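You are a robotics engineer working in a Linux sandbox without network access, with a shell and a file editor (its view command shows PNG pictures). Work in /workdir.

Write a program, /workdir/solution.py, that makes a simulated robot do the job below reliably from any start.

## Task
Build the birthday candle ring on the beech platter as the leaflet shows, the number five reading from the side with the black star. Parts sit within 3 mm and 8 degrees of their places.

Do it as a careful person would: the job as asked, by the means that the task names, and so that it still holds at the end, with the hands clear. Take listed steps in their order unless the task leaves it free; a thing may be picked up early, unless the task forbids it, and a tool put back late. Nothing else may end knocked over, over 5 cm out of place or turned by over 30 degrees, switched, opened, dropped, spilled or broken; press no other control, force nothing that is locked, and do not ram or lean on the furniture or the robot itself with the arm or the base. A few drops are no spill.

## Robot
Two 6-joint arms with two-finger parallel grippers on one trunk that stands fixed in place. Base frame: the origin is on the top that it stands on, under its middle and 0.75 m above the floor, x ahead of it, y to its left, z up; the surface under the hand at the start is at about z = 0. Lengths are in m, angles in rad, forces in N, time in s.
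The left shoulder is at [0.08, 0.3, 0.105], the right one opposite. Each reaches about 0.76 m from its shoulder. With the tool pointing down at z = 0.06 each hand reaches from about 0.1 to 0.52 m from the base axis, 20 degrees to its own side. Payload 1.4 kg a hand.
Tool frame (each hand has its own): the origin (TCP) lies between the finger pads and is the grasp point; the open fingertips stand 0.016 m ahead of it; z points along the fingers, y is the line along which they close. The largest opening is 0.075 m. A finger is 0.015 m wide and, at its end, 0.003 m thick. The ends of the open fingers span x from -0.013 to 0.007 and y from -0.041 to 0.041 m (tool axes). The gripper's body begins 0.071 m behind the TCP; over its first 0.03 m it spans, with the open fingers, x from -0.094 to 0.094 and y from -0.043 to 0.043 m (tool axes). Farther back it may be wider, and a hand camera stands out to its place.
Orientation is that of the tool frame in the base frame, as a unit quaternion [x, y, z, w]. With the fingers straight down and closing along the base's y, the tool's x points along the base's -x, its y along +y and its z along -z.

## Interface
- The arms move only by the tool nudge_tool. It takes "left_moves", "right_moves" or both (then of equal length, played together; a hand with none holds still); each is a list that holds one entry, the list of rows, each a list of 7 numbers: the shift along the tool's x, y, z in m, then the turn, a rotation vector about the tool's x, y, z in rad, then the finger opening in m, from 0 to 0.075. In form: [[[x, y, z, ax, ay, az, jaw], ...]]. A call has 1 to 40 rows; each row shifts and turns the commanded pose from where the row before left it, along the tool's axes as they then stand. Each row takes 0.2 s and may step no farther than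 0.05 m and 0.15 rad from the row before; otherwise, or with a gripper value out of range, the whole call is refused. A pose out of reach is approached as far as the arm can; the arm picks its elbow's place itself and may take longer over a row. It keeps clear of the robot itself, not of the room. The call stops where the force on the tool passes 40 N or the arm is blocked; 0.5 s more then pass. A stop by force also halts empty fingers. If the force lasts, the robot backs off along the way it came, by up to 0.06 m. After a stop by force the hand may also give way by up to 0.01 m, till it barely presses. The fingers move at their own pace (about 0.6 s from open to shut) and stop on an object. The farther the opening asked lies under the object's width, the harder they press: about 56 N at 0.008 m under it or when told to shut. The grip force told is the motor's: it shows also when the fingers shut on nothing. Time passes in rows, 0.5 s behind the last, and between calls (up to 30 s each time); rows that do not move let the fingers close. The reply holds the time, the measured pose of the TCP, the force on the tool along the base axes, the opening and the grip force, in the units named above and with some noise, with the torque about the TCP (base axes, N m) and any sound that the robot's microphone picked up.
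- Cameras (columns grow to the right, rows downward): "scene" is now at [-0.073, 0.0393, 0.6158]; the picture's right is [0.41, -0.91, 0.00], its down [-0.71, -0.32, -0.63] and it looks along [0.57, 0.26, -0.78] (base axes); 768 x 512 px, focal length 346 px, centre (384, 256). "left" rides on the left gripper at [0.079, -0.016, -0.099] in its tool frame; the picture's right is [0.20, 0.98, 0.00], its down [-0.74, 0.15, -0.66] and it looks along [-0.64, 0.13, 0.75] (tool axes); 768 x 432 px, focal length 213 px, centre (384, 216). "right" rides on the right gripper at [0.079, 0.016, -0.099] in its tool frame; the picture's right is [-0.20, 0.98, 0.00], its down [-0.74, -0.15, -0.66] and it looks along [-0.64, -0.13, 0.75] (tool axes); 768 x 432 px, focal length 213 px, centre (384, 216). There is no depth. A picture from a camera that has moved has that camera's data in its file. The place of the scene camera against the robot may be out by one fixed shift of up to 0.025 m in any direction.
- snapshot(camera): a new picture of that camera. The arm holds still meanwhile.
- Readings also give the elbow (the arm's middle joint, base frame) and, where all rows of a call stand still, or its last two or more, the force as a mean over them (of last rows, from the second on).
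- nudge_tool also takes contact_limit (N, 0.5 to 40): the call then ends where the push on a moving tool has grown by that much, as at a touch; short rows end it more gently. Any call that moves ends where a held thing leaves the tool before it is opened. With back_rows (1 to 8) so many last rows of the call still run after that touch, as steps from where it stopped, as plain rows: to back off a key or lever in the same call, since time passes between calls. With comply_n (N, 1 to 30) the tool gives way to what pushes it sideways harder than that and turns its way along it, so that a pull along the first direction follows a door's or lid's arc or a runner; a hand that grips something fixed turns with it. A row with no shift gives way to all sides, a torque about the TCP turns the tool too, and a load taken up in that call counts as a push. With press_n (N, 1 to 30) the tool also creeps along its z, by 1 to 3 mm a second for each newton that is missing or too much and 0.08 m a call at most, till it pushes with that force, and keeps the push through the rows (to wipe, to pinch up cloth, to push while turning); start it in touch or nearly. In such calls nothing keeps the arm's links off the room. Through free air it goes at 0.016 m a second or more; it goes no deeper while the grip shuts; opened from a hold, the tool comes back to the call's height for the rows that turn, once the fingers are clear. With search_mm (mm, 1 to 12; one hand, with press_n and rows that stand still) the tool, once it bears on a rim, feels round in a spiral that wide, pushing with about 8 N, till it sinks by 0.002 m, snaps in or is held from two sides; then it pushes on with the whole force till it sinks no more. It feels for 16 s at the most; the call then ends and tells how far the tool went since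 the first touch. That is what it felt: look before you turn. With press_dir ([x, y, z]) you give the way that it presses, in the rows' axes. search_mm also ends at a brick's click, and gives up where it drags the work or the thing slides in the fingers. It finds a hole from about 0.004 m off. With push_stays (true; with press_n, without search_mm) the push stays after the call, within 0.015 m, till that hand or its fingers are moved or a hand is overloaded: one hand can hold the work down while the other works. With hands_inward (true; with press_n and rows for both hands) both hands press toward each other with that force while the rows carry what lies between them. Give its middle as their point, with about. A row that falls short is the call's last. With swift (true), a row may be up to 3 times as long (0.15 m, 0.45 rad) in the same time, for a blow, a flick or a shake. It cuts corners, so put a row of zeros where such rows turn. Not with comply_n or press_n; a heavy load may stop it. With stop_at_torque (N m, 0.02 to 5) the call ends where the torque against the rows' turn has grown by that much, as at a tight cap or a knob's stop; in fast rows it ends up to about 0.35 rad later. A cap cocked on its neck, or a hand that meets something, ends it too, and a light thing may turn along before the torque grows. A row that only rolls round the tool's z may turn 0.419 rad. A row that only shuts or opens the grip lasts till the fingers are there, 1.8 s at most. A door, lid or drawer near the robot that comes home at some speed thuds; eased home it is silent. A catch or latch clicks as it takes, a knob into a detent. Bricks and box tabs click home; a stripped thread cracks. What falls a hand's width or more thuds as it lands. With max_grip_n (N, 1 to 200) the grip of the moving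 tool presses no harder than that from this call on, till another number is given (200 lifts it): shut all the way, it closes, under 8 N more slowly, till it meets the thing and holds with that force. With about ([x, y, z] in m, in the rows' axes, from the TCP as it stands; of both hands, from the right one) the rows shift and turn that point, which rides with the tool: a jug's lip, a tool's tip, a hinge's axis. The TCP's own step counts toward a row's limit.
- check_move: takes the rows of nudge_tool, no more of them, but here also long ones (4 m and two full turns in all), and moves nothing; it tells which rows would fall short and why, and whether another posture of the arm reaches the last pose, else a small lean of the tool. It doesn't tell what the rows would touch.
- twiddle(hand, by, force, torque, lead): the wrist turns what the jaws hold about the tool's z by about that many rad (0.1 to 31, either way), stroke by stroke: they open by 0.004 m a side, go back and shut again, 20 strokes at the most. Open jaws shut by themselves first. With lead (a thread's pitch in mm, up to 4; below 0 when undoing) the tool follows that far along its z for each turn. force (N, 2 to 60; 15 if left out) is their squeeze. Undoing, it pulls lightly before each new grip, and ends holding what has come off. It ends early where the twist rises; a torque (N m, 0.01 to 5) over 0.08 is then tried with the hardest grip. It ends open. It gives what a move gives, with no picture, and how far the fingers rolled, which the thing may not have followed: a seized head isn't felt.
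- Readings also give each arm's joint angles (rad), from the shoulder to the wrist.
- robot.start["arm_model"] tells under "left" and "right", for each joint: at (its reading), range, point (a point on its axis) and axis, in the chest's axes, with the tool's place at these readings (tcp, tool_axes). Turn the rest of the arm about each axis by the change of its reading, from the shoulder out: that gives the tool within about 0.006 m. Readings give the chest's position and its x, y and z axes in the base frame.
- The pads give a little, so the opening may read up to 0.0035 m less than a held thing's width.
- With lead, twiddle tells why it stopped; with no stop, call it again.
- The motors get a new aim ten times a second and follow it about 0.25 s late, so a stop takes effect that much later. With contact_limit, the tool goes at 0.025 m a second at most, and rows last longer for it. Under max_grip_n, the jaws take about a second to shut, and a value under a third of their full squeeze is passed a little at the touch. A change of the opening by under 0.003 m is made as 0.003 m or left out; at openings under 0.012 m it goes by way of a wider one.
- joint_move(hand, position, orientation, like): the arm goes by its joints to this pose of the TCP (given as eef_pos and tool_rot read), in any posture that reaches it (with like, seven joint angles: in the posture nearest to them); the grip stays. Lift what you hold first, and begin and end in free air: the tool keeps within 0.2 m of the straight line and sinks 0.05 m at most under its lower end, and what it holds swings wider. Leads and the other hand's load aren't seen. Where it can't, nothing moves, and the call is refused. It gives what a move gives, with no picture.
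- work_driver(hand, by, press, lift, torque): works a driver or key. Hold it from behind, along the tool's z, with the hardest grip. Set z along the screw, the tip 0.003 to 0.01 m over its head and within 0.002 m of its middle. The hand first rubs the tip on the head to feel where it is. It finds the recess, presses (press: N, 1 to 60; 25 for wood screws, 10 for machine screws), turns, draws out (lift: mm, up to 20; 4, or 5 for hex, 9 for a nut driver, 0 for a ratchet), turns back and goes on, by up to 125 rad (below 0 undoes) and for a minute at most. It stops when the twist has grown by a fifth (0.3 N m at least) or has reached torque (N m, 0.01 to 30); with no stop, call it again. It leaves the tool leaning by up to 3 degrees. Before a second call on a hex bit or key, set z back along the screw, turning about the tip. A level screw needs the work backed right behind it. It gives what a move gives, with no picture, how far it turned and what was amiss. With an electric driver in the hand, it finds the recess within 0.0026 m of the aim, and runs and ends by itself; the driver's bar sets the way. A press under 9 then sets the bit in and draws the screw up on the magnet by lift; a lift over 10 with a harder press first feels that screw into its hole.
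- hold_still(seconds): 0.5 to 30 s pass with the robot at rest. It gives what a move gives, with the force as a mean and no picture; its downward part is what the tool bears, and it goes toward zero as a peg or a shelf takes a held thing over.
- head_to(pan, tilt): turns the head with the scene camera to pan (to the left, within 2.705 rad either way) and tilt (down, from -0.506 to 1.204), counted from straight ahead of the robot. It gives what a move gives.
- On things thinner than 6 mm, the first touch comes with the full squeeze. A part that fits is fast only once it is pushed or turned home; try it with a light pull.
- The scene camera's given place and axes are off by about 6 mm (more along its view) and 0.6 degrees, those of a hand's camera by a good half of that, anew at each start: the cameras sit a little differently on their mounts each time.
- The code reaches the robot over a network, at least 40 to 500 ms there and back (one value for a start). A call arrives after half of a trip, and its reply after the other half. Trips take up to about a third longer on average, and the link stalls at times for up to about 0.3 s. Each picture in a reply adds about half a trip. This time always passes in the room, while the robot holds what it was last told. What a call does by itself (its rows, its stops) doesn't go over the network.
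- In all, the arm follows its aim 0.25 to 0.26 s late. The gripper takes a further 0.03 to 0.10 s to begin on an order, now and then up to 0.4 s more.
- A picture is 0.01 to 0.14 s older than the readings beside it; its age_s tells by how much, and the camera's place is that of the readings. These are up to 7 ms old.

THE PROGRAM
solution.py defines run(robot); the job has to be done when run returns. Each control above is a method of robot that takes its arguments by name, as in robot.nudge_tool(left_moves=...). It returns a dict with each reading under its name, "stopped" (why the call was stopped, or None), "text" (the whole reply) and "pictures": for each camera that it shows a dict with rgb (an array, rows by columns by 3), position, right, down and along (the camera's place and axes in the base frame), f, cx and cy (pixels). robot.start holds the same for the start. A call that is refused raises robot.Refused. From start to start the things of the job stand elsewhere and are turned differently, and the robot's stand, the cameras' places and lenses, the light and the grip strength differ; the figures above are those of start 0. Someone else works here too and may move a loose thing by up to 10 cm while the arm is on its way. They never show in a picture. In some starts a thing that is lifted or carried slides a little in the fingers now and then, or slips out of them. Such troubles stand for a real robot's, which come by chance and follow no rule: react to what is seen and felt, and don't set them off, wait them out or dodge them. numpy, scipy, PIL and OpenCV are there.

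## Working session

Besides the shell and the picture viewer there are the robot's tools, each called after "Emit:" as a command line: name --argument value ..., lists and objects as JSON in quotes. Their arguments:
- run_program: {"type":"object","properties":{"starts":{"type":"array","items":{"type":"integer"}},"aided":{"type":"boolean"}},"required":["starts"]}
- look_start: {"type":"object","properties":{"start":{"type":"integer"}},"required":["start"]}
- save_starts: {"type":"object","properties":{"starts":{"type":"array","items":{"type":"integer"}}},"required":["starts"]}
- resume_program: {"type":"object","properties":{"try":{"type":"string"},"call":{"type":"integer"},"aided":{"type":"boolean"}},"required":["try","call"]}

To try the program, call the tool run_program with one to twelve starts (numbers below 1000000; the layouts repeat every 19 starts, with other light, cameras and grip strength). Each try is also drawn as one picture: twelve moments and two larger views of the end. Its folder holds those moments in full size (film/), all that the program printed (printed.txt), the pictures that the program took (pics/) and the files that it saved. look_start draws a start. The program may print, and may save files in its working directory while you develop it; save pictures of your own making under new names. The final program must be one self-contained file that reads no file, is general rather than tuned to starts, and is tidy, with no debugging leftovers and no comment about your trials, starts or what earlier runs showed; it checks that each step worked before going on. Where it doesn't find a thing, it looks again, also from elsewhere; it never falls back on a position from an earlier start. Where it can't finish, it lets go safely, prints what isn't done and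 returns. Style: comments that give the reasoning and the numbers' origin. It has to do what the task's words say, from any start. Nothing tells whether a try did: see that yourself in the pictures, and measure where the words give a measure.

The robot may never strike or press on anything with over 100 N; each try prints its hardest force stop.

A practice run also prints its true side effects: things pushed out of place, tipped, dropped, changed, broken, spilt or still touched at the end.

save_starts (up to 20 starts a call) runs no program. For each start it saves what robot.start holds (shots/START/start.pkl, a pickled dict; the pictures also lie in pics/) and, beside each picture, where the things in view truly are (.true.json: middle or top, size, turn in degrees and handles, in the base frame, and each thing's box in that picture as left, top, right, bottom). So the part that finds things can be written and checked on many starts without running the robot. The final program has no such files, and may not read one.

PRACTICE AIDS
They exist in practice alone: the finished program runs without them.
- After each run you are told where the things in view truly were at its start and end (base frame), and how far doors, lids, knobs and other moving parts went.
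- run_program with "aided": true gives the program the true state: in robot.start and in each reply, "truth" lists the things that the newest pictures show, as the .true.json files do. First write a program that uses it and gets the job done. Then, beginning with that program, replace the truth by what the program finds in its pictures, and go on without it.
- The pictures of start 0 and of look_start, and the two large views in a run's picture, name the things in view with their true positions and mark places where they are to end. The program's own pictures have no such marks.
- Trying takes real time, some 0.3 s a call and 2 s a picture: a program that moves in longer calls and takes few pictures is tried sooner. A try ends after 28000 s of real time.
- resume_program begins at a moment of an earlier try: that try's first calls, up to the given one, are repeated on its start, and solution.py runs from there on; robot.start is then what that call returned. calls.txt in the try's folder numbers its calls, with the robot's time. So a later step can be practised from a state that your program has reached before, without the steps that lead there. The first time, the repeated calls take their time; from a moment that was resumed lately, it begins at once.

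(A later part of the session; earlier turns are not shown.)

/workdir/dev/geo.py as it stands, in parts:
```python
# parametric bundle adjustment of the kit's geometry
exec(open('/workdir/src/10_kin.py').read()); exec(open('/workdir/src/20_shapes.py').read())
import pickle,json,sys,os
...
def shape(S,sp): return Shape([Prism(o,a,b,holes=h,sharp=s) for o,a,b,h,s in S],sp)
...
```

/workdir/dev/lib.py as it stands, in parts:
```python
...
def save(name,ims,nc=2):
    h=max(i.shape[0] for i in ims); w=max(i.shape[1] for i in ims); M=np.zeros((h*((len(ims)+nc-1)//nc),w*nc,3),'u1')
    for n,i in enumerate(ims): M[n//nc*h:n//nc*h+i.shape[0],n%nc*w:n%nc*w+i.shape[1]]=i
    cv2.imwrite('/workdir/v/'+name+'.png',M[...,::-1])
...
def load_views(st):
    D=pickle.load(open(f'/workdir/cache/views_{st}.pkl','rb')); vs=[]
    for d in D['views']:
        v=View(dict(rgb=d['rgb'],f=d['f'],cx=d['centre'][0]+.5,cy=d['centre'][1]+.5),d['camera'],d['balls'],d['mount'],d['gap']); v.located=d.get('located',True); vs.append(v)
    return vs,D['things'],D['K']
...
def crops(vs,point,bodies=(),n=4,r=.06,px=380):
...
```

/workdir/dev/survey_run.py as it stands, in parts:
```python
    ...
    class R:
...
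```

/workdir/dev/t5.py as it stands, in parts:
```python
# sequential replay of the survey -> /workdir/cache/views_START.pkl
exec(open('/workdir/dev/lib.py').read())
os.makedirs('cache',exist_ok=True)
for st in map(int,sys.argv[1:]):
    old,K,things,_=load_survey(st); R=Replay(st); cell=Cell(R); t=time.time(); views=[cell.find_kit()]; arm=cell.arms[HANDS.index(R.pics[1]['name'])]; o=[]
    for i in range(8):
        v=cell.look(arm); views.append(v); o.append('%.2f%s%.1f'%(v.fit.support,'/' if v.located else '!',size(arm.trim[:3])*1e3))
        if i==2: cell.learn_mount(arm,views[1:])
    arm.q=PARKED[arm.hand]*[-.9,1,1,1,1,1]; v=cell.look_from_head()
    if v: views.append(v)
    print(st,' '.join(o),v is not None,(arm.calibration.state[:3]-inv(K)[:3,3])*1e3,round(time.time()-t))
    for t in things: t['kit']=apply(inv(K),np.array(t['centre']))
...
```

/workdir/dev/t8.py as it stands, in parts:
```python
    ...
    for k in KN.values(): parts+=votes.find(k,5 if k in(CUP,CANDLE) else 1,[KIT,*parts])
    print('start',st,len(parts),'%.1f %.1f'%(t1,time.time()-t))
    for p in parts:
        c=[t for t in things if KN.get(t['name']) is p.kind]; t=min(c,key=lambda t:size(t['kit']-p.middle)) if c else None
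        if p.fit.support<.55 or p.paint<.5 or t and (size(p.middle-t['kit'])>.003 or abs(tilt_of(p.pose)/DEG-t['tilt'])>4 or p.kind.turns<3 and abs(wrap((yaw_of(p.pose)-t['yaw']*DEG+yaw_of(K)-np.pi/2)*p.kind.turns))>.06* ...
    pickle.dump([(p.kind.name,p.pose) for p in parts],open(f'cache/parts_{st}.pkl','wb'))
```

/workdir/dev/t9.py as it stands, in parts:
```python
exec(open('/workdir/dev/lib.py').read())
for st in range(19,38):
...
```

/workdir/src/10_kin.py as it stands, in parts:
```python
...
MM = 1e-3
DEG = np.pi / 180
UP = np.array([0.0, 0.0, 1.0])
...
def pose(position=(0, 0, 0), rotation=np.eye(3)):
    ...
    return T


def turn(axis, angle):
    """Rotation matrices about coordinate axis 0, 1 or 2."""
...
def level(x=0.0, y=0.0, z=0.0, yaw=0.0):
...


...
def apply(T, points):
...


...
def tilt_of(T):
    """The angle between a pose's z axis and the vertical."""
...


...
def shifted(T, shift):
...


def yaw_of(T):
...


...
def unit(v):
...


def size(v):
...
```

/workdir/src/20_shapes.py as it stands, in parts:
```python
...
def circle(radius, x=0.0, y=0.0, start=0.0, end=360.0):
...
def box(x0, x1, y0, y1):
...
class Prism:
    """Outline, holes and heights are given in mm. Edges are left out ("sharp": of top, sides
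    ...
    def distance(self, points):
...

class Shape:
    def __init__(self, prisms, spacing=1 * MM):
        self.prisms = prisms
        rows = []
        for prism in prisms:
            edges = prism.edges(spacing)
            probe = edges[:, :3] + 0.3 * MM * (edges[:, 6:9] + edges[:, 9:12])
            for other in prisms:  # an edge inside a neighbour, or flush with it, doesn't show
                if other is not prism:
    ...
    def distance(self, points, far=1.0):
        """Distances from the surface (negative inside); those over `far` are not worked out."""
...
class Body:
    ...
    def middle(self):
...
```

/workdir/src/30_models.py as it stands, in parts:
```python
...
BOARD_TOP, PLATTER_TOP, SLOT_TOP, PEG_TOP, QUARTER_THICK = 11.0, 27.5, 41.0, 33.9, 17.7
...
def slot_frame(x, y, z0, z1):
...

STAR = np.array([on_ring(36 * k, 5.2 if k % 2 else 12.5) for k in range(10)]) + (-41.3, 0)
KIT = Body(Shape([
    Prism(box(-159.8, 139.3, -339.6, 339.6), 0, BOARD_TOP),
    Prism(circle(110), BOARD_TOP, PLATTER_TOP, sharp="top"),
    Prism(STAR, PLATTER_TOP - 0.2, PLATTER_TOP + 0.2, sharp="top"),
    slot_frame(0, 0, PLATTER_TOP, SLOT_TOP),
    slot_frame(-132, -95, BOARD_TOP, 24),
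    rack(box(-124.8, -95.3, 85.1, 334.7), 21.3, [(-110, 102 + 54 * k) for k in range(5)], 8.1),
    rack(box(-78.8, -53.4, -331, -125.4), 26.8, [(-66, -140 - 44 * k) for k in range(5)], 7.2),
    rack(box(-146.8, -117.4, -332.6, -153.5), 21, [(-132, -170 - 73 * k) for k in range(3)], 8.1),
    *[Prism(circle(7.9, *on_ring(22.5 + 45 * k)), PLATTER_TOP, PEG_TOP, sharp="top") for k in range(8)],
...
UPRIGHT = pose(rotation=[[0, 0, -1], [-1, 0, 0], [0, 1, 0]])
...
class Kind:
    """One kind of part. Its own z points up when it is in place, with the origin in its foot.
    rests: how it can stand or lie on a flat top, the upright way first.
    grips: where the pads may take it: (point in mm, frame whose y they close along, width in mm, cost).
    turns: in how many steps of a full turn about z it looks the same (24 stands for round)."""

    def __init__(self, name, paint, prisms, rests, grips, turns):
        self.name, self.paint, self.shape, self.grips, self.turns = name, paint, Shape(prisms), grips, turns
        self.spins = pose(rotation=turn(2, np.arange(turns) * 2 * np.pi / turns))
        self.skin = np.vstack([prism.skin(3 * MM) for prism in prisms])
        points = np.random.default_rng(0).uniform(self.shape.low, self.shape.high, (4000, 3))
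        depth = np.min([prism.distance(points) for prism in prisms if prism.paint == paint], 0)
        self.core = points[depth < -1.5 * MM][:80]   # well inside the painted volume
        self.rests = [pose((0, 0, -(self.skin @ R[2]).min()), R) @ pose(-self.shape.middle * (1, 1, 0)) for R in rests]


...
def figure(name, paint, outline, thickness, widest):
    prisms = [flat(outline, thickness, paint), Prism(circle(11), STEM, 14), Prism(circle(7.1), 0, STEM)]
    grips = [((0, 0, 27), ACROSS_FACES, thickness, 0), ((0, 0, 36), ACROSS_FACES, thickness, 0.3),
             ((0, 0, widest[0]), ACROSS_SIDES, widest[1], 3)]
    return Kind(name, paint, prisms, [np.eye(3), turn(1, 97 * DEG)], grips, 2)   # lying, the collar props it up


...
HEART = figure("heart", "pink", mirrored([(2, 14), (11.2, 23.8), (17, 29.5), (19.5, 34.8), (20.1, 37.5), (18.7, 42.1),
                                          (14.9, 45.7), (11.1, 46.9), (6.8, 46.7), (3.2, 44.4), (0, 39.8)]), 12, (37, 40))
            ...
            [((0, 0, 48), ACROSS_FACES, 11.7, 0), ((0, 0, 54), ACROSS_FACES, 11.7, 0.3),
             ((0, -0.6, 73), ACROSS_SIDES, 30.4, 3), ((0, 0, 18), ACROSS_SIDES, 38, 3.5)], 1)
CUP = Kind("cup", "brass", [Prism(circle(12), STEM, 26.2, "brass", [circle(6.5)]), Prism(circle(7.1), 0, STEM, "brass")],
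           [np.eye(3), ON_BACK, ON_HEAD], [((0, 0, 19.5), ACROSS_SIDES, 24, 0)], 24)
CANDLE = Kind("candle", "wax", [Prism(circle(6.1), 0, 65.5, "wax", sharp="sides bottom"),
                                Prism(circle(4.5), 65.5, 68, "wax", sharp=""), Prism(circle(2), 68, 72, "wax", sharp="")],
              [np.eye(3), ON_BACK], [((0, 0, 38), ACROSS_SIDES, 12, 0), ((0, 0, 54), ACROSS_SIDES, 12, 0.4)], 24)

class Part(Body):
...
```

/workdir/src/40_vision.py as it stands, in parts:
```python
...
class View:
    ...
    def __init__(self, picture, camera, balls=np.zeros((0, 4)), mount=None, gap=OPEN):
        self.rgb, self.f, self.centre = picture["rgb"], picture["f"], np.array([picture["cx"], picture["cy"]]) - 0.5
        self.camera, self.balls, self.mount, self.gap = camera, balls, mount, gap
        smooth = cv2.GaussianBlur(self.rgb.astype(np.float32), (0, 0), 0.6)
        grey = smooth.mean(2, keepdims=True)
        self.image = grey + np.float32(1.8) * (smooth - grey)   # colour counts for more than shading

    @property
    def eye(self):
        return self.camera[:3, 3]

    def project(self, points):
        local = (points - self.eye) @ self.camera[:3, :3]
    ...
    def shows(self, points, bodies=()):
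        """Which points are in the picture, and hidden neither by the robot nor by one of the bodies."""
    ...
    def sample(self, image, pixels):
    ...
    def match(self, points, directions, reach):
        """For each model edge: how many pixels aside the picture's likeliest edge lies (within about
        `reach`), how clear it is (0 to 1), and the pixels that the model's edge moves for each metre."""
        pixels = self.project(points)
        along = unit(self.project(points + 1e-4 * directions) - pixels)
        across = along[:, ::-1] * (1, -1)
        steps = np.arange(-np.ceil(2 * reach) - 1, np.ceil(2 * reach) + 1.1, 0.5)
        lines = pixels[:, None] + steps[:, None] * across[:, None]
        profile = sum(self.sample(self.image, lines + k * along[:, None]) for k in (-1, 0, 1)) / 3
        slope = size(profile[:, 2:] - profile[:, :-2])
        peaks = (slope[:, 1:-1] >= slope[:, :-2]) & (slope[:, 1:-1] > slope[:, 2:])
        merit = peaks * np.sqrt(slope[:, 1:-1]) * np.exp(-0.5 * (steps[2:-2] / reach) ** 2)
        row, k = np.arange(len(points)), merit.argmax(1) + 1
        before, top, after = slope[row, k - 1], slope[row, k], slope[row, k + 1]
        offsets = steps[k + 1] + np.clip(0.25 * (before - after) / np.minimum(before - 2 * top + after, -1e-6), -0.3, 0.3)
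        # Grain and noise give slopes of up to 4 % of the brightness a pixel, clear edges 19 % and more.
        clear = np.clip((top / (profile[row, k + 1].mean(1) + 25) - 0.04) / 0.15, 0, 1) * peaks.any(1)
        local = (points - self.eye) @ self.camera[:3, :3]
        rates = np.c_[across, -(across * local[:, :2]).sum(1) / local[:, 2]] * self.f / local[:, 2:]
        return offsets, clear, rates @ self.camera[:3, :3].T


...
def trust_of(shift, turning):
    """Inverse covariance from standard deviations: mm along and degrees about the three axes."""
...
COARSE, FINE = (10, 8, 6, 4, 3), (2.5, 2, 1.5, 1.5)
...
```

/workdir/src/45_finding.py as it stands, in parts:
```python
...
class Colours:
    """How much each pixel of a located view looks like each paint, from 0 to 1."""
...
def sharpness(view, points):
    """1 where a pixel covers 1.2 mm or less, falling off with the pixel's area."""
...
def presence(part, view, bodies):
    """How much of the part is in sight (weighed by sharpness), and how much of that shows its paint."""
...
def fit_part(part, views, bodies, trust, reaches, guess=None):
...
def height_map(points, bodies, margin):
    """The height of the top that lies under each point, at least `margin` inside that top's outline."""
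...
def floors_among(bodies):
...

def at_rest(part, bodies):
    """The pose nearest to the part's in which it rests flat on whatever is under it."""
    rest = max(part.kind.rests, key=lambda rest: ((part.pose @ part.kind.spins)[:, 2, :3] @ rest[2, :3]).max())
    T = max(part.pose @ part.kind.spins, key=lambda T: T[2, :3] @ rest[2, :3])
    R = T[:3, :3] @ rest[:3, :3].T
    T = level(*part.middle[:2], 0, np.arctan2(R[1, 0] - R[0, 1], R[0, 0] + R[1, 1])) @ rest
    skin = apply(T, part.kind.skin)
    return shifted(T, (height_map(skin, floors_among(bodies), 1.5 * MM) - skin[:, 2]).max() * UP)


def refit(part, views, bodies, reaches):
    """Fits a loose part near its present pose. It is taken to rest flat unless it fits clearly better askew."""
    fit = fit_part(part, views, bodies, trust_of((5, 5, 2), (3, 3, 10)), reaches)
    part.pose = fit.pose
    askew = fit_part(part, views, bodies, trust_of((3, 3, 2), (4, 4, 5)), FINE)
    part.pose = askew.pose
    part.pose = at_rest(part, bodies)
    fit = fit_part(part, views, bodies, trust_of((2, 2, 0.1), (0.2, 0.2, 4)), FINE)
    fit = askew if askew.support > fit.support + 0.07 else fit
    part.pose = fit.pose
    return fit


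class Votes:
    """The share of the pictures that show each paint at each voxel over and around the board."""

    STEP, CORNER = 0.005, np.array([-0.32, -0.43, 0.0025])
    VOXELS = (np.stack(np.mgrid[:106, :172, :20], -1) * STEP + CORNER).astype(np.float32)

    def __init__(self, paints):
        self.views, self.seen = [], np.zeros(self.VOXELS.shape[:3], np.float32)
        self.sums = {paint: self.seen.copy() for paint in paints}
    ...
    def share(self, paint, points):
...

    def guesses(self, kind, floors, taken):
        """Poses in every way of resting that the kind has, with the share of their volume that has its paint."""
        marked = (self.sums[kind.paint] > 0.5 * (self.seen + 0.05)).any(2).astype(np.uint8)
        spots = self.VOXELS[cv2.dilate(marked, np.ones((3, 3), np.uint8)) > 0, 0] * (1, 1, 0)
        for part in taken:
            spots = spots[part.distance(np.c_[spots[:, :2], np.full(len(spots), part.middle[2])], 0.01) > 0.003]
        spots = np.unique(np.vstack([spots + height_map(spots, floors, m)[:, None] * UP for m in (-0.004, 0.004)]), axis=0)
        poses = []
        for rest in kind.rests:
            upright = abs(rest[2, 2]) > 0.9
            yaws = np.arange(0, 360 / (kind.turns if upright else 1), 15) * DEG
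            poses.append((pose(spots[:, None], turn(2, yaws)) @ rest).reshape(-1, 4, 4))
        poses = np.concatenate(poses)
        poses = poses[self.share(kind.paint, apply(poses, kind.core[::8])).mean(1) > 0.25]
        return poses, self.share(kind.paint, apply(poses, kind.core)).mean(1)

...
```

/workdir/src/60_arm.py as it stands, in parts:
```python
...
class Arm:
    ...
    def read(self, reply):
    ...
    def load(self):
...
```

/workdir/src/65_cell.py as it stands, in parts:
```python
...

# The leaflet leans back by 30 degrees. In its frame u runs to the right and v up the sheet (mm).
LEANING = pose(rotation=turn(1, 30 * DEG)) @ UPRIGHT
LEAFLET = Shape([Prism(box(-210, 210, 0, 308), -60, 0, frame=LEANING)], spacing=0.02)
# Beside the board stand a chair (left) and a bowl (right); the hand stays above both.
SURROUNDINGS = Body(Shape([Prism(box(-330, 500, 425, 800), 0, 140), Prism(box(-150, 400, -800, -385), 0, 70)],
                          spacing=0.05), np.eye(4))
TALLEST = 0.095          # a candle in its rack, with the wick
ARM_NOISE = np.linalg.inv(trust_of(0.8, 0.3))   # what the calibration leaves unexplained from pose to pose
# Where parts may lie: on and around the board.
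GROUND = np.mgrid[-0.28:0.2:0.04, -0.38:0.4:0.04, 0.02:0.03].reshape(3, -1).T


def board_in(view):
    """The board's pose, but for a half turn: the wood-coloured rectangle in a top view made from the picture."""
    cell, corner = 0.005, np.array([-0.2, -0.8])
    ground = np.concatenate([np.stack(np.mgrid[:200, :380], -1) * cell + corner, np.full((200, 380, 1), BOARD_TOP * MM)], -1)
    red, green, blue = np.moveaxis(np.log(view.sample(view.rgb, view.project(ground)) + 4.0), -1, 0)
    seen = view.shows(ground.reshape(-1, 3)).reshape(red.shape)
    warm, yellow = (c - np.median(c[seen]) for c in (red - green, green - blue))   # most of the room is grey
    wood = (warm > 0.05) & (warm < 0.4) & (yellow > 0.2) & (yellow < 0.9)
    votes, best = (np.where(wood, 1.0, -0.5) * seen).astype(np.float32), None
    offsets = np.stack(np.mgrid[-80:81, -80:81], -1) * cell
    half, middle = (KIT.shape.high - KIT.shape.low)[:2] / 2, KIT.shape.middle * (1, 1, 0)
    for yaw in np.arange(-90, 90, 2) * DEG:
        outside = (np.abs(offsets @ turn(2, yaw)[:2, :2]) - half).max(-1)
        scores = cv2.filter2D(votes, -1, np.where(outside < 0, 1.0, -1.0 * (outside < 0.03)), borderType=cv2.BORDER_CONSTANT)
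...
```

View /workdir/v/a.png

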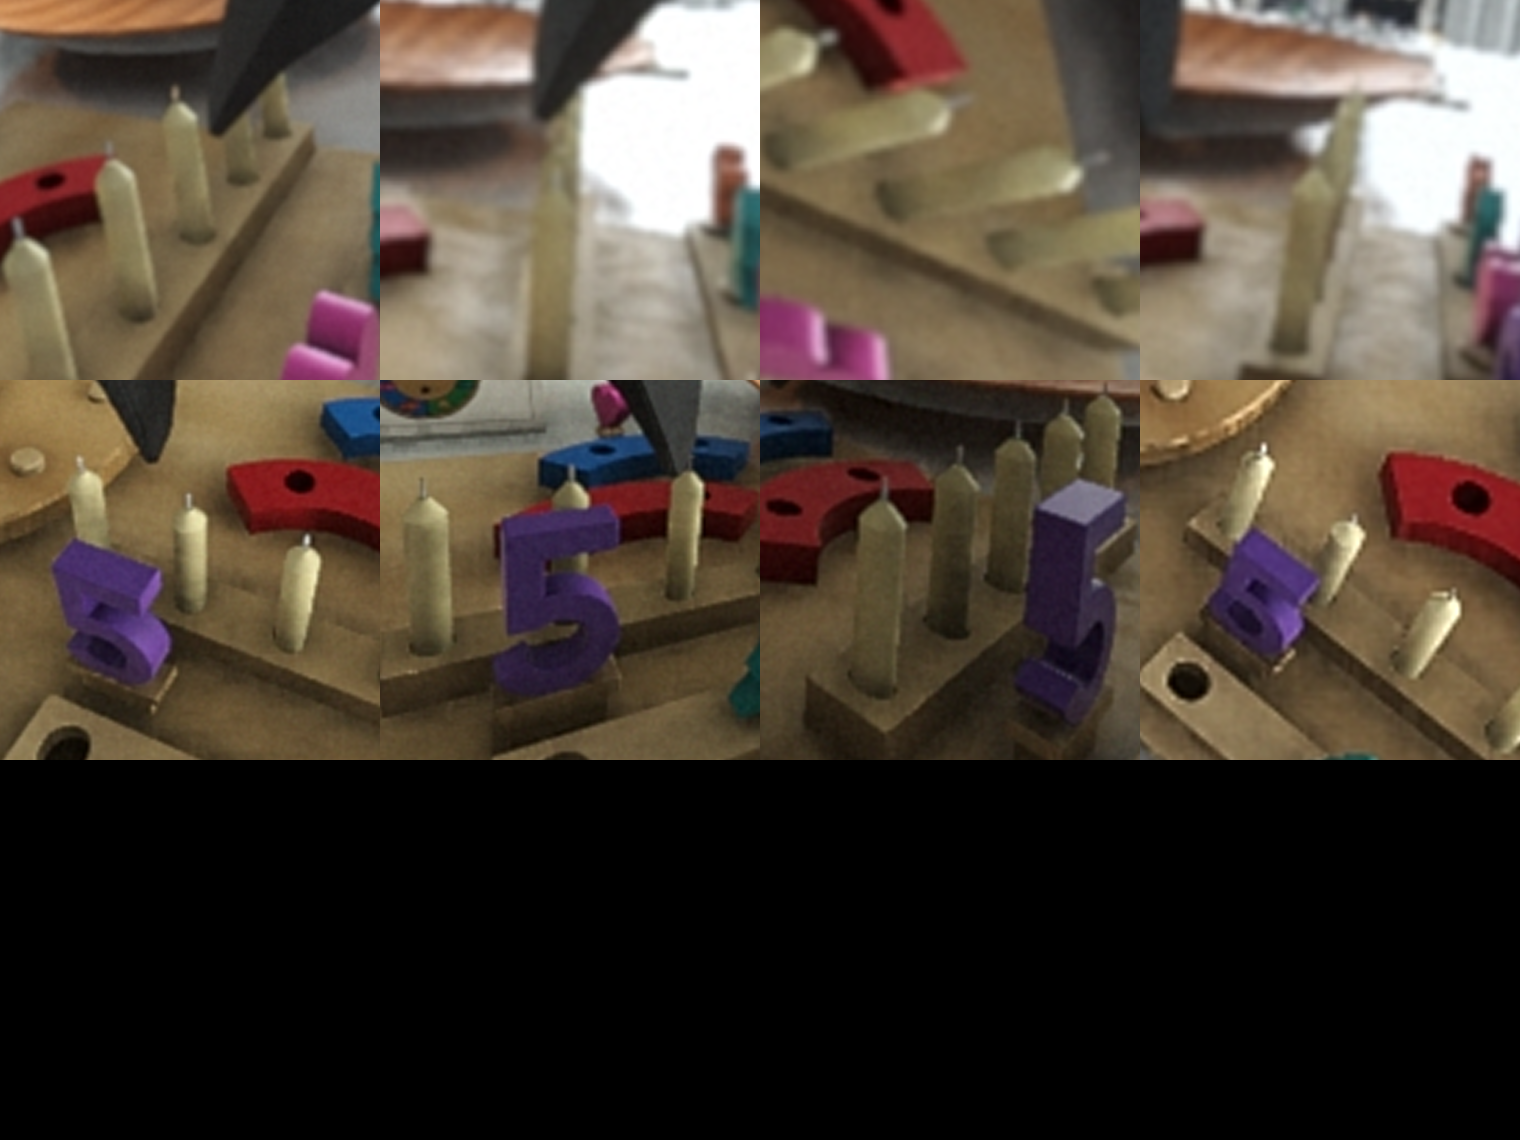

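```bash
cd /workdir; python3 - <<'E'
def sub(f,a,b):
    s=open(f).read(); assert a in s,(f,a); open(f,'w').write(s.replace(a,b))
sub('src/40_vision.py',"""   # colour counts for more than shading
""","""   # colour counts for more than shading
        # The lens's blur, from how much steeper the strongest edges are than after a blur of 2 pixels;
        # 1 is the usual lens, for which they are 2.8 times as steep.
        steep, soft = (np.hypot(*np.gradient(g)) for g in (grey[..., 0], cv2.GaussianBlur(grey, (0, 0), 1.9)))
        ratio = np.median((cv2.dilate(steep, np.ones((3, 3))) / (soft + 1e-3))[soft >= np.percentile(soft, 98)])
        self.blur = float(np.sqrt((2.8 ** 2 - 1) / (np.clip(ratio, 1.8, 3.2) ** 2 - 1)))
""")
sub('src/40_vision.py',"clear = np.clip((top / (profile","clear = np.clip((self.blur * top / (profile")
sub('src/20_shapes.py',"class Shape:",'''class Cone(Prism):
    """A candle's tip. Its edges are the cone's; as a solid it counts as a thin core."""

    def __init__(self, radius, z0, z1, paint):
        super().__init__(circle(radius / 4), z0, z1, paint)
        self.foot = np.c_[circle(radius), np.full(40, z0)] * MM

    def edges(self, spacing):
        ways = self.high * UP - self.foot
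        normals = unit(np.cross(ways, np.roll(ways, -1, 0)))
        return np.vstack([np.c_[self.foot + t * ways, unit(ways), np.roll(normals, 1, 0), normals, np.zeros(40)]
                          for t in np.linspace(0.1, 0.65, 6)])


class Shape:''')
sub('src/30_models.py','''[Prism(circle(6.1), 0, 65.5, "wax", sharp="sides bottom"),
                                Prism(circle(4.5), 65.5, 68, "wax", sharp=""), Prism(circle(2), 68, 72, "wax", sharp="")],''','''[Prism(circle(6.1), 0, 64.5, "wax", sharp="sides bottom"), Cone(6.1, 64.5, 72.5, "wax")],''')
sub('src/30_models.py','''STAR = np''','''CUP_RACK, CANDLE_RACK = [(-110, 102 + 54 * k) for k in range(5)], [(-66, -140 - 44 * k) for k in range(5)]
FIGURE_RACK, FIVE_RACK = [(-132, -170 - 73 * k) for k in range(3)], [(-132, -95)]
STAR = np''')
sub('src/30_models.py',"21.3, [(-110, 102 + 54 * k) for k in range(5)], ","21.3, CUP_RACK, ")
sub('src/30_models.py',"26.8, [(-66, -140 - 44 * k) for k in range(5)], ","26.8, CANDLE_RACK, ")
sub('src/30_models.py',"21, [(-132, -170 - 73 * k) for k in range(3)], ","21, FIGURE_RACK, ")
sub('src/30_models.py',"slot_frame(-132, -95, ","slot_frame(*FIVE_RACK[0], ")
sub('src/30_models.py','''    turns: in how''','''    rack: the holes (mm) that are meant to hold it on the board.
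    turns: in how''')
sub('src/30_models.py',"rests, grips, turns):","rests, grips, turns, rack=()):")
sub('src/30_models.py',"""        self.rests = [pose((0, 0, -(self.skin @ R[2]).min()), R) @ pose(-self.shape.middle * (1, 1, 0)) for R in rests]
""","""        self.rests = [self.resting(R) for R in rests]
        self.leanings = [self.resting(turn(1, a * DEG)) for a in range(15, 180 if turns > 1 else 360, 15)]
        self.seats = [level(x * MM, y * MM, BOARD_TOP * MM) for x, y in rack]

    def resting(self, R):
        \"\"\"The pose with this attitude that has the middle over the origin and the lowest point at z = 0.\"\"\"
        return pose((*-(R @ self.shape.middle)[:2], -(self.skin @ R[2]).min()), R)
""")
sub('src/30_models.py',"grips, 2)   # lying, the collar props it up","grips, 2, FIGURE_RACK)   # the collar props it")
sub('src/30_models.py',"38, 3.5)], 1)","38, 3.5)], 1, FIVE_RACK)")
sub('src/30_models.py',"24, 0)], 24)","24, 0)], 24, CUP_RACK)")
sub('src/30_models.py',"12, 0.4)], 24)","12, 0.4)], 24,\n              CANDLE_RACK)")
s=open('src/45_finding.py').read(); a=s.index("    def guesses(")
s=s[:a]+'''    def guesses(self, kind, rests, spots):
        """Poses at the spots, in every turn of the rests, with the share of their volume that has the kind's paint."""
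        poses = []
        for rest in rests:
            yaws = np.arange(0, 360 / (kind.turns if abs(rest[2, 2]) > 0.99 else 1), 15) * DEG
            turned = (pose(spots[:, None], turn(2, yaws)) @ rest).reshape(-1, 4, 4)
            poses.append(turned[self.share(kind.paint, apply(turned, kind.core[::8])).mean(1) > 0.25])
        poses = np.concatenate(poses)
        return poses[np.argsort(-self.share(kind.paint, apply(poses, kind.core)).mean(1))]

    def find(self, kind, count, bodies):
        """Up to `count` parts of the kind that aren't among the bodies yet."""
        found = []
        if kind.turns > 2:   # wax and brass stand out little from wood, but their racks are quickly tried
            for seat in kind.seats:
                found += self.accepted(kind, self.fits(kind, seat[None], bodies + found), bodies + found, 0.35)
        marked = (self.sums[kind.paint] > 0.5 * (self.seen + 0.05)).any(2).astype(np.uint8)
        spots = self.VOXELS[cv2.dilate(marked, np.ones((3, 3), np.uint8)) > 0, 0] * (1, 1, 0)
        spots = np.unique(np.vstack([spots + height_map(spots, floors_among(bodies), margin)[:, None] * UP
                                     for margin in (-0.004, 0.004)]), axis=0)
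        poses = self.guesses(kind, kind.rests, spots) if len(found) < count else []
        for _ in range(count + 6):
            if len(found) < count and len(poses):
                poses = poses[is_free(kind, poses, bodies + found)]
            if len(found) >= count or not len(poses):
                break
            middles = apply(poses, kind.shape.middle[None])[:, 0]
            here = size(middles - middles[0]) < 0.8 * kind.shape.radius
            fits = self.fits(kind, poses[here], bodies + found)
            if kind not in QUARTERS and 0.25 < max(fit.support for fit in fits) < 0.6:   # it may lean on something
                near = spots[size((spots - middles[0])[:, :2]) < kind.shape.radius]
                fits += self.fits(kind, self.guesses(kind, kind.leanings, near), bodies + found)
            found += self.accepted(kind, fits, bodies + found, 0.45)
            poses = poses[~here]
        return found[:count]

    def best_views(self, part, bodies):
        return sorted(self.views, key=lambda view: -presence(part, view, bodies)[0])[:4]

    def fits(self, kind, poses, bodies):
        """Edge fits from the first poses of several attitudes."""
        fits, views = [], len(poses) and self.best_views(Part(kind, poses[0]), bodies)
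        while len(poses) and len(fits) < 10 and not (fits and fits[-1].support > 0.75 and kind is not CUP):
            fits.append(refit(Part(kind, poses[0]), views, bodies, (6, 5, 4, 3, 2.5)))
            alike = np.einsum("nij,sij->ns", poses[:, :3, :3], (poses[0] @ kind.spins)[:, :3, :3]).max(1)
            poses = poses[alike < 1 + 2 * np.cos((10 if len(fits) < 3 else 35) * DEG)]
        return fits

    def accepted(self, kind, fits, bodies, least_support):
        """The part of the best fit, in a list, if edges and paint both bear it out."""
        fit = max(fits, key=lambda fit: (fit.support - 0.08 * fit.askew) * fit.count ** 0.3)
        part = Part(kind, fit.pose)
        sight, paint = np.array([presence(part, view, bodies) for view in self.best_views(part, bodies)]).T
        part.fit, part.paint = fit, sight @ paint / max(sight.sum(), 1e-6)
        sure = fit.support > least_support + 0.08 * fit.askew and sight @ paint > 0.35 * sight.sum() + 0.03
        return [part] if sure and is_free(kind, part.pose[None], bodies)[0] else []
'''
s=s.replace("class Votes:",'''def is_free(kind, poses, bodies):
    """Which of the poses don't run into another part."""
    points = apply(poses, kind.core[::4])
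    free = np.ones(len(poses), bool)
    for body in bodies:
        if isinstance(body, Part):
            near = size(points[:, 0] - body.middle) < body.shape.radius + 2 * kind.shape.radius
            inside = body.distance(points[near].reshape(-1, 3), 0.005).reshape(-1, points.shape[1]) < 0
            free[near] &= inside.mean(1) < 0.12
    return free


class Votes:''')
s=s.replace("""    fit = askew if askew.support > fit.support + 0.07 else fit
    part.pose = fit.pose
""","""    fit = askew if askew.support > fit.support + 0.07 else fit
    part.pose, fit.askew = fit.pose, fit is askew
""")
s=s.replace("""    part.pose = askew.pose
    part.pose = at_rest""","""    part.pose = askew.pose
    part.pose = at_rest""")
s+='''

# The leaflet leans back by 30 degrees. In its frame u runs to the right and v up the sheet (mm).
LEANING = pose(rotation=turn(1, 30 * DEG)) @ UPRIGHT
LEAFLET = Shape([Prism(box(-210, 210, 0, 308), -60, 0, frame=LEANING)], spacing=0.02)
PICTURES = [(u, v) for u in (-135, 0, 135) for v in (50, 135, 223)]


def find_leaflet(views):
    """The leaflet's pose behind the board, from its nine coloured pictures on white paper, and how well they match."""
    rings = [np.vstack([circle(r, u, v)[::4] for u, v in PICTURES]) for r in (26, 42)]
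    points = [apply(LEANING, np.c_[ring, np.zeros(len(ring))] * MM) for ring in rings]
    cues = [cv2.GaussianBlur(np.minimum(view.colours.strength, 0.3), (0, 0), 1) / 0.3 for view in views]
    best = np.array([0.21, -0.05, 0])
    for step, counts in (((0.008, 0.008, 3 * DEG), (7, 18, 5)), ((0.002, 0.002, 0.7 * DEG), (5, 5, 5))):
        grid = best + np.stack(np.meshgrid(*(np.arange(-n, n + 1) for n in counts)), -1).reshape(-1, 3) * step
        poses, total, seen = pose(grid * (1, 1, 0), turn(2, grid[:, 2])), 0, 1
        for view, cue in zip(views, cues):
            middles = apply(level(*best[:2], 0, best[2]), points[0])
            weights = view.shows(middles) * sharpness(view, middles)
            inner, outer = (view.sample(cue, view.project(apply(poses, ring))) for ring in points)
            total, seen = total + (inner - outer) @ weights, seen + weights.sum()
        best = grid[total.argmax()]
    return poses[total.argmax()], total.max() / seen
'''
open('src/45_finding.py','w').write(s)
s=open('src/65_cell.py').read(); a=s.index("# The leaflet leans"); b=s.index("# Beside the board"); open('src/65_cell.py','w').write(s[:a]+s[b:])
sub('dev/t8.py',"'%.2f %.2f %4d paint %.2f'%(p.fit.support,(p.trials[-2:])[0],","'%.2f %d %4d paint %.2f'%(p.fit.support,p.fit.askew,")
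sub('dev/t8.py',"p.fit.support<.55 or p.paint<.5 or t and (size(p.middle-t['kit'])>.003","p.fit.support<.5 or p.paint<.45 or t and (size(p.middle-t['kit'])>.004")
sub('dev/t8.py',"    print('start',st,len(parts),'%.1f %.1f'%(t1,time.time()-t))","""    L,m=find_leaflet(votes.views); pickle.dump(L,open(f'cache/leaf_{st}.pkl','wb'))
    print('start',st,len(parts),'%.1f %.1f'%(t1,time.time()-t),'leaf',L[:2,3]*1e3,'%.1f %.2f'%(yaw_of(L)/DEG,m))""")
E
export OMP_NUM_THREADS=1 OPENBLAS_NUM_THREADS=1; (python3 dev/t5.py $(seq 19 28) >/tmp/a5.txt; python3 dev/t8.py $(seq 19 28) > /tmp/a.txt) & python3 dev/t5.py $(seq 29 37) >/tmp/b5.txt; python3 dev/t8.py $(seq 29 37) > /tmp/b.txt; wait; grep -E "^(19|25|26|31)" -h /tmp/a5.txt /tmp/b5.txt; cat /tmp/a.txt /tmp/b.txt; python3 dev/t9.py | grep -v "missed: \[\] \[\]"
```

```text
Traceback (most recent call last):
  File "/workdir/dev/t5.py", line 2, in <module>
    exec(open('/workdir/dev/lib.py').read())
    ~~~~^^^^^^^^^^^^^^^^^^^^^^^^^^^^^^^^^^^^
  File "<string>", line 3, in <module>
  File "/workdir/src/30_models.py", line 114, in <module>
    CANDLE = Kind("candle", "wax", [Prism(circle(6.1), 0, 64.5, "wax", sharp="sides bottom"), Cone(6.1, 64.5, 72.5, "wax")],
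                                                                                              ~~~~^^^^^^^^^^^^^^^^^^^^^^^^
  File "/workdir/src/20_shapes.py", line 117, in __init__
    self.foot = np.c_[circle(radius), np.full(40, z0)] * MM
                ~~~~~^^^^^^^^^^^^^^^^^^^^^^^^^^^^^^^^^
ValueError: all the input array dimensions except for the concatenation axis must match exactly, but along dimension 0, the array at index 0 has size 41 and the array at index 1 has size 40
Traceback (most recent call last):
  File "/workdir/dev/t5.py", line 2, in <module>
    exec(open('/workdir/dev/lib.py').read())
    ~~~~^^^^^^^^^^^^^^^^^^^^^^^^^^^^^^^^^^^^
  File "<string>", line 3, in <module>
  File "/workdir/src/30_models.py", line 114, in <module>
    CANDLE = Kind("candle", "wax", [Prism(circle(6.1), 0, 64.5, "wax", sharp="sides bottom"), Cone(6.1, 64.5, 72.5, "wax")],
                                                                                              ~~~~^^^^^^^^^^^^^^^^^^^^^^^^
  File "/workdir/src/20_shapes.py", line 117, in __init__
    self.foot = np.c_[circle(radius), np.full(40, z0)] * MM
                ~~~~~^^^^^^^^^^^^^^^^^^^^^^^^^^^^^^^^^
ValueError: all the input array dimensions except for the concatenation axis must match exactly, but along dimension 0, the array at index 0 has size 41 and the array at index 1 has size 40
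Traceback (most recent call last):
  File "/workdir/dev/t8.py", line 1, in <module>
    exec(open('/workdir/dev/lib.py').read())
    ~~~~^^^^^^^^^^^^^^^^^^^^^^^^^^^^^^^^^^^^
  File "<string>", line 3, in <module>
  File "/workdir/src/30_models.py", line 114, in <module>
    CANDLE = Kind("candle", "wax", [Prism(circle(6.1), 0, 64.5, "wax", sharp="sides bottom"), Cone(6.1, 64.5, 72.5, "wax")],
                                                                                              ~~~~^^^^^^^^^^^^^^^^^^^^^^^^
  File "/workdir/src/20_shapes.py", line 117, in __init__
    self.foot = np.c_[circle(radius), np.full(40, z0)] * MM
                ~~~~~^^^^^^^^^^^^^^^^^^^^^^^^^^^^^^^^^
ValueError: all the input array dimensions except for the concatenation axis must match exactly, but along dimension 0, the array at index 0 has size 41 and the array at index 1 has size 40
Traceback (most recent call last):
  File "/workdir/dev/t8.py", line 1, in <module>
    exec(open('/workdir/dev/lib.py').read())
    ~~~~^^^^^^^^^^^^^^^^^^^^^^^^^^^^^^^^^^^^
  File "<string>", line 3, in <module>
  File "/workdir/src/30_models.py", line 114, in <module>
    CANDLE = Kind("candle", "wax", [Prism(circle(6.1), 0, 64.5, "wax", sharp="sides bottom"), Cone(6.1, 64.5, 72.5, "wax")],
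                                                                                              ~~~~^^^^^^^^^^^^^^^^^^^^^^^^
  File "/workdir/src/20_shapes.py", line 117, in __init__
    self.foot = np.c_[circle(radius), np.full(40, z0)] * MM
                ~~~~~^^^^^^^^^^^^^^^^^^^^^^^^^^^^^^^^^
ValueError: all the input array dimensions except for the concatenation axis must match exactly, but along dimension 0, the array at index 0 has size 41 and the array at index 1 has size 40
Traceback (most recent call last):
  File "/workdir/dev/t9.py", line 1, in <module>
    exec(open('/workdir/dev/lib.py').read())
    ~~~~^^^^^^^^^^^^^^^^^^^^^^^^^^^^^^^^^^^^
  File "<string>", line 3, in <module>
  File "/workdir/src/30_models.py", line 114, in <module>
    CANDLE = Kind("candle", "wax", [Prism(circle(6.1), 0, 64.5, "wax", sharp="sides bottom"), Cone(6.1, 64.5, 72.5, "wax")],
                                                                                              ~~~~^^^^^^^^^^^^^^^^^^^^^^^^
  File "/workdir/src/20_shapes.py", line 117, in __init__
    self.foot = np.c_[circle(radius), np.full(40, z0)] * MM
                ~~~~~^^^^^^^^^^^^^^^^^^^^^^^^^^^^^^^^^
ValueError: all the input array dimensions except for the concatenation axis must match exactly, but along dimension 0, the array at index 0 has size 41 and the array at index 1 has size 40
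```

```bash
cd /workdir; sed -i 's/self.foot = np.c_\[circle(radius), np.full(40, z0)\] \* MM/self.foot = np.insert(circle(radius), 2, z0, axis=1) * MM/; s/normals, np.zeros(40)\]/normals, 0 * ways[:, 0]]/' src/20_shapes.py
cat > dev/all8.sh <<'E'
export OMP_NUM_THREADS=1 OPENBLAS_NUM_THREADS=1
python3 dev/$1.py $(seq 19 28) > /tmp/a.txt 2>&1 & python3 dev/$1.py $(seq 29 37) > /tmp/b.txt 2>&1; wait; cat /tmp/a.txt /tmp/b.txt
E
python3 dev/t8.py 20 2>&1 | tail -8 && sh dev/all8.sh t5 | grep -E "^(19|25|26|31)|Error"; sh dev/all8.sh t8 | tail -70;  python3 dev/t9.py 2>&1| grep -v "missed: \[\] \[\]"
```

```text
Traceback (most recent call last):
  File "/workdir/dev/t8.py", line 9, in <module>
    L,m=find_leaflet(votes.views); pickle.dump(L,open(f'cache/leaf_{st}.pkl','wb'))
        ~~~~~~~~~~~~^^^^^^^^^^^^^
  File "/workdir/src/45_finding.py", line 211, in find_leaflet
    total, seen = total + (inner - outer) @ weights, seen + weights.sum()
                           ~~~~~~^~~~~~~
ValueError: operands could not be broadcast together with shapes (6105,99) (6105,117) 
19 0.53/0.0 0.56/0.0 0.62/0.0 0.63/0.5 0.61/0.5 0.72/0.6 0.62/2.1 0.56/1.6 True [18.98 -3.06  0.29] 6
25 0.59/0.0 0.62/0.0 0.60/0.0 0.57/0.6 0.65/0.7 0.56/1.4 0.62/0.4 0.70/1.7 True [-7.27  1.38  0.27] 7
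26 0.62/0.0 0.52/0.0 0.51/0.0 0.38!0.0 0.63/3.4 0.53/1.4 0.62/3.9 0.53/3.2 True [11.08 -3.74 -3.02] 7
31 0.63/0.0 0.60/0.0 0.64/0.0 0.65/1.6 0.61/0.7 0.54/1.1 0.60/0.9 0.52/0.6 True [ 3.47 -5.47  0.63] 5
Traceback (most recent call last):
  File "/workdir/dev/t8.py", line 9, in <module>
    L,m=find_leaflet(votes.views); pickle.dump(L,open(f'cache/leaf_{st}.pkl','wb'))
        ~~~~~~~~~~~~^^^^^^^^^^^^^
  File "/workdir/src/45_finding.py", line 211, in find_leaflet
    total, seen = total + (inner - outer) @ weights, seen + weights.sum()
                           ~~~~~~^~~~~~~
ValueError: operands could not be broadcast together with shapes (6105,99) (6105,117) 
Traceback (most recent call last):
  File "/workdir/dev/t8.py", line 9, in <module>
    L,m=find_leaflet(votes.views); pickle.dump(L,open(f'cache/leaf_{st}.pkl','wb'))
        ~~~~~~~~~~~~^^^^^^^^^^^^^
  File "/workdir/src/45_finding.py", line 211, in find_leaflet
    total, seen = total + (inner - outer) @ weights, seen + weights.sum()
                           ~~~~~~^~~~~~~
ValueError: operands could not be broadcast together with shapes (6105,99) (6105,117) 
19 tilted: [('number fiv', 57, [177, -182, 25])] missed: [('number five', 57, [177, -182, 25])] []
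21 tilted: [] missed: [('birthday candle', 0, [-64, -317, 47])] []
23 tilted: [] missed: [('birthday candle', 0, [-65, -316, 47])] []
25 tilted: [] missed: [('birthday candle', 0, [-65, -139, 47])] []
26 tilted: [] missed: [('birthday candle', 0, [-66, -228, 47]), ('candle cup', 0, [-179, 331, 13])] []
27 tilted: [] missed: [('birthday candle', 0, [-66, -184, 47])] []
29 tilted: [] missed: [('birthday candle', 0, [-66, -140, 47]), ('birthday candle', 0, [-66, -184, 47])] []
31 tilted: [] missed: [('birthday candle', 0, [-67, -184, 47])] []
32 tilted: [] missed: [('candle cup', 0, [-200, 170, 13])] []
```

```bash
cd /workdir; python3 - <<'E'
s=open('src/45_finding.py').read()
s=s.replace("rings = [np.vstack([circle(r, u, v)[::4] for u, v in PICTURES]) for r in (26, 42)]","rings = [np.vstack([circle(1)[::4] * radius + middle for middle in PICTURES]) for radius in (28, 41)]")
open('src/45_finding.py','w').write(s)
E
sh dev/all8.sh t8 | tail -70;  python3 dev/t9.py 2>&1| grep -v "missed: \[\] \[\]"
```

```text
start 19 18 3.6 24.0 leaf [196. -40.] -2.1 0.49
start 20 18 3.6 21.0 leaf [178.  -6.] -2.1 0.59
start 21 17 3.6 36.1 leaf [200. -68.] 0.7 0.56
start 22 18 3.2 18.3 leaf [196. -52.] -3.0 0.56
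start 23 17 3.7 33.7 leaf [180. -98.] 3.7 0.57
start 24 18 3.6 19.6 leaf [218. -60.] 0.0 0.57
   candle 0.49 0  267 paint 0.67 [ -66. -272.   47.] tilt 0 [-0.2  0.1  0.3] 0 False
start 25 17 3.5 25.8 leaf [166.  -6.] 2.1 0.54
   candle 0.68 1  256 paint 0.81 [ -67. -138.   51.] tilt 1 [-2.2  1.   3.5] 0 False
   candle 0.64 1  243 paint 0.64 [ -67. -183.   51.] tilt 0 [-2.5  0.8  3.5] 0 False
   candle 0.58 0  176 paint 0.59 [ -66. -272.   63.] tilt 0 [-1.7 -0.9 16.1] 0 False
start 26 17 3.1 25.7 leaf [200. -44.] 6.7 0.48
   cup    0.62 1  330 paint 0.79 [-184.  117.   23.] tilt 178 [0.3 0.2 9.6] 0 False
start 27 18 3.1 13.9 leaf [212. -28.] 2.1 0.57
start 28 18 2.5 16.9 leaf [184. -94.] -3.2 0.55
start 29 18 3.7 20.1 leaf [190.  -8.] 2.3 0.57
start 30 18 3.7 25.4 leaf [182. -14.] -0.2 0.59
   candle 0.79 0  189 paint 0.42 [ -66. -140.   47.] tilt 0 [ 0.3 -0.   0.3] 0 False
   candle 0.80 1  156 paint 0.39 [ -67. -228.   50.] tilt 1 [-0.4 -0.3  2.7] 0 False
start 31 18 3.2 23.8 leaf [204. -30.] 0.7 0.54
start 32 18 4.0 20.7 leaf [168. -14.] 0.9 0.47
start 33 18 3.7 19.3 leaf [186.  -0.] 0.0 0.57
   cup    0.79 1  175 paint 0.77 [-221.  233.   17.] tilt 1 [-1.3 -1.5  4.2] 0 False
start 34 18 3.6 21.2 leaf [212. -64.] 2.3 0.59
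   candle 0.46 0  242 paint 0.62 [ -66. -272.   47.] tilt 0 [-2.   1.   0.3] 0 False
start 35 18 3.5 19.2 leaf [210. -30.] -0.9 0.54
start 36 18 3.4 23.3 leaf [180. -32.] 1.6 0.56
   flower 0.59 0  404 paint 0.42 [  -2. -296.   36.] tilt 0 [1.9 0.1 0.1] 0 1
start 37 18 3.3 17.4 leaf [210. -74.] -3.7 0.57
21 tilted: [] missed: [('birthday candle', 0, [-64, -317, 47])] []
23 tilted: [] missed: [('birthday candle', 0, [-65, -316, 47])] []
25 tilted: [] missed: [('birthday candle', 0, [-65, -271, 47]), ('heart figure', 0, [-131, -170, 34])] ['heart']
26 tilted: [] missed: [('candle cup', 0, [-184, 117, 13]), ('candle cup', 0, [-179, 331, 13])] []
```

```bash
cd /workdir; python3 - <<'E'
def sub(f,a,b):
    s=open(f).read(); assert a in s,(f,a); open(f,'w').write(s.replace(a,b))
s=open('src/45_finding.py').read(); a=s.index("def at_rest"); b=s.index("def is_free")
s=s[:a]+'''def drop(kind, T, bodies):
    """How far a part would sink straight down; a stem finds its hole from some millimetres off."""
    for seat in kind.seats:
        if tilt_of(T) < 10 * DEG and size((T - seat)[:2, 3]) < 4 * MM:
            return T[2, 3] - seat[2, 3]
    skin = apply(T, kind.skin)
    return (skin[:, 2] - height_map(skin, floors_among(bodies), 2 * MM)).min()


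def at_rest(part, bodies):
    """The pose nearest to the part's in which it rests flat on whatever is under it."""
    kind = part.kind
    T, rest = max(((T, rest) for T in part.pose @ kind.spins for rest in kind.rests), key=lambda p: p[0][2, :3] @ p[1][2, :3])
    R = T[:3, :3] @ rest[:3, :3].T
    T = level(*part.middle[:2], 0, np.arctan2(R[1, 0] - R[0, 1], R[0, 0] + R[1, 1])) @ rest
    return shifted(T, -drop(kind, T, bodies) * UP)


def refit(part, views, bodies, reaches):
    """Fits a loose part near its present pose. It is taken to rest flat, unless it fits clearly better
    askew and then touches the ground."""
    part.pose = fit_part(part, views, bodies, trust_of((5, 5, 2), (3, 3, 10)), reaches).pose
    askew = fit_part(part, views, bodies, trust_of((3, 3, 2), (4, 4, 5)), FINE)
    part.pose = askew.pose
    part.pose = at_rest(part, bodies)
    fit = fit_part(part, views, bodies, trust_of((2, 2, 0.2), (0.2, 0.2, 4)), FINE)
    if askew.support > fit.support + 0.07 and abs(tilt_of(askew.pose) - tilt_of(fit.pose)) > 2.5 * DEG \\
            and abs(drop(part.kind, askew.pose, bodies)) < 4 * MM:
        fit = askew
    part.pose, fit.askew = fit.pose, fit is askew
    return fit


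'''+s[b:]
open('src/45_finding.py','w').write(s)
E
cat > dev/t2.py <<'E'
exec(open('/workdir/dev/lib.py').read())
ims=[]
for st,k,p in [(21,CANDLE,(-66,-316,11)),(23,CANDLE,(-66,-316,11)),(25,HEART,(-132,-170,11))]:
    vs,things,K=load_views(st); cast=np.zeros(2)
    for v in vs: v.colours=Colours(v,[KIT],cast); cast=v.colours.cast
    part=Part(k,level(*np.array(p)*MM)); B=[KIT]; best=sorted(vs,key=lambda view: -presence(part, view, B)[0])[:4]
    print([(np.array(presence(part,v,B)),round(fit_part(part,[v],B,trust_of(1,1),FINE).support,2)) for v in best])
    ims+=crops(best,part.middle,[part],r=.05)
save('a',ims,4)
# leaflets
ims=[]
for st in range(19,38):
    vs,things,K=load_views(st); L=pickle.load(open(f'cache/leaf_{st}.pkl','rb'))@LEANING
    P=apply(L,np.stack(np.meshgrid(np.arange(-225,225,1.2),np.arange(320,-10,-1.2),[0]),-1)[:,:,0]*MM); best=0; im=0
    for v in vs:
        w=cv2.resize(v.shows(P[::4,::4].reshape(-1,3)).reshape(P[::4,::4].shape[:2])*1.,P.shape[1::-1])*(v.f/size(P-v.eye)*np.abs(unit(P-v.eye)@L[:3,2])**.5/500)**8; im=im+w[...,None]*v.sample(v.rgb,v.project(P)); best=best+w
    im=(im/(best[...,None]+1e-12)).astype('u1'); cv2.rectangle(im,(12,10),(362,266),(255,0,0),1); cv2.putText(im,str(st),(3,20),0,.6,(255,0,0),2); ims.append(im)
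save('b',ims,4)
E
python3 dev/t2.py
```

```text
[(array([0.96, 0.29]), np.float64(0.85)), (array([0.59, 0.21]), np.float64(0.75)), (array([0.4, 0.1]), np.float64(0.86)), (array([0.35, 0.03]), np.float64(0.85))]
[(array([0.96, 0.22]), np.float64(0.79)), (array([0.57, 0.15]), np.float64(0.88)), (array([0.54, 0.18]), np.float64(0.84)), (array([0.44, 0.5 ]), np.float64(0.79))]
[(array([1.  , 0.67]), np.float64(0.56)), (array([1.  , 0.71]), np.float64(0.56)), (array([0.81, 0.46]), np.float64(0.45)), (array([0.57, 0.33]), np.float64(0.44))]
```

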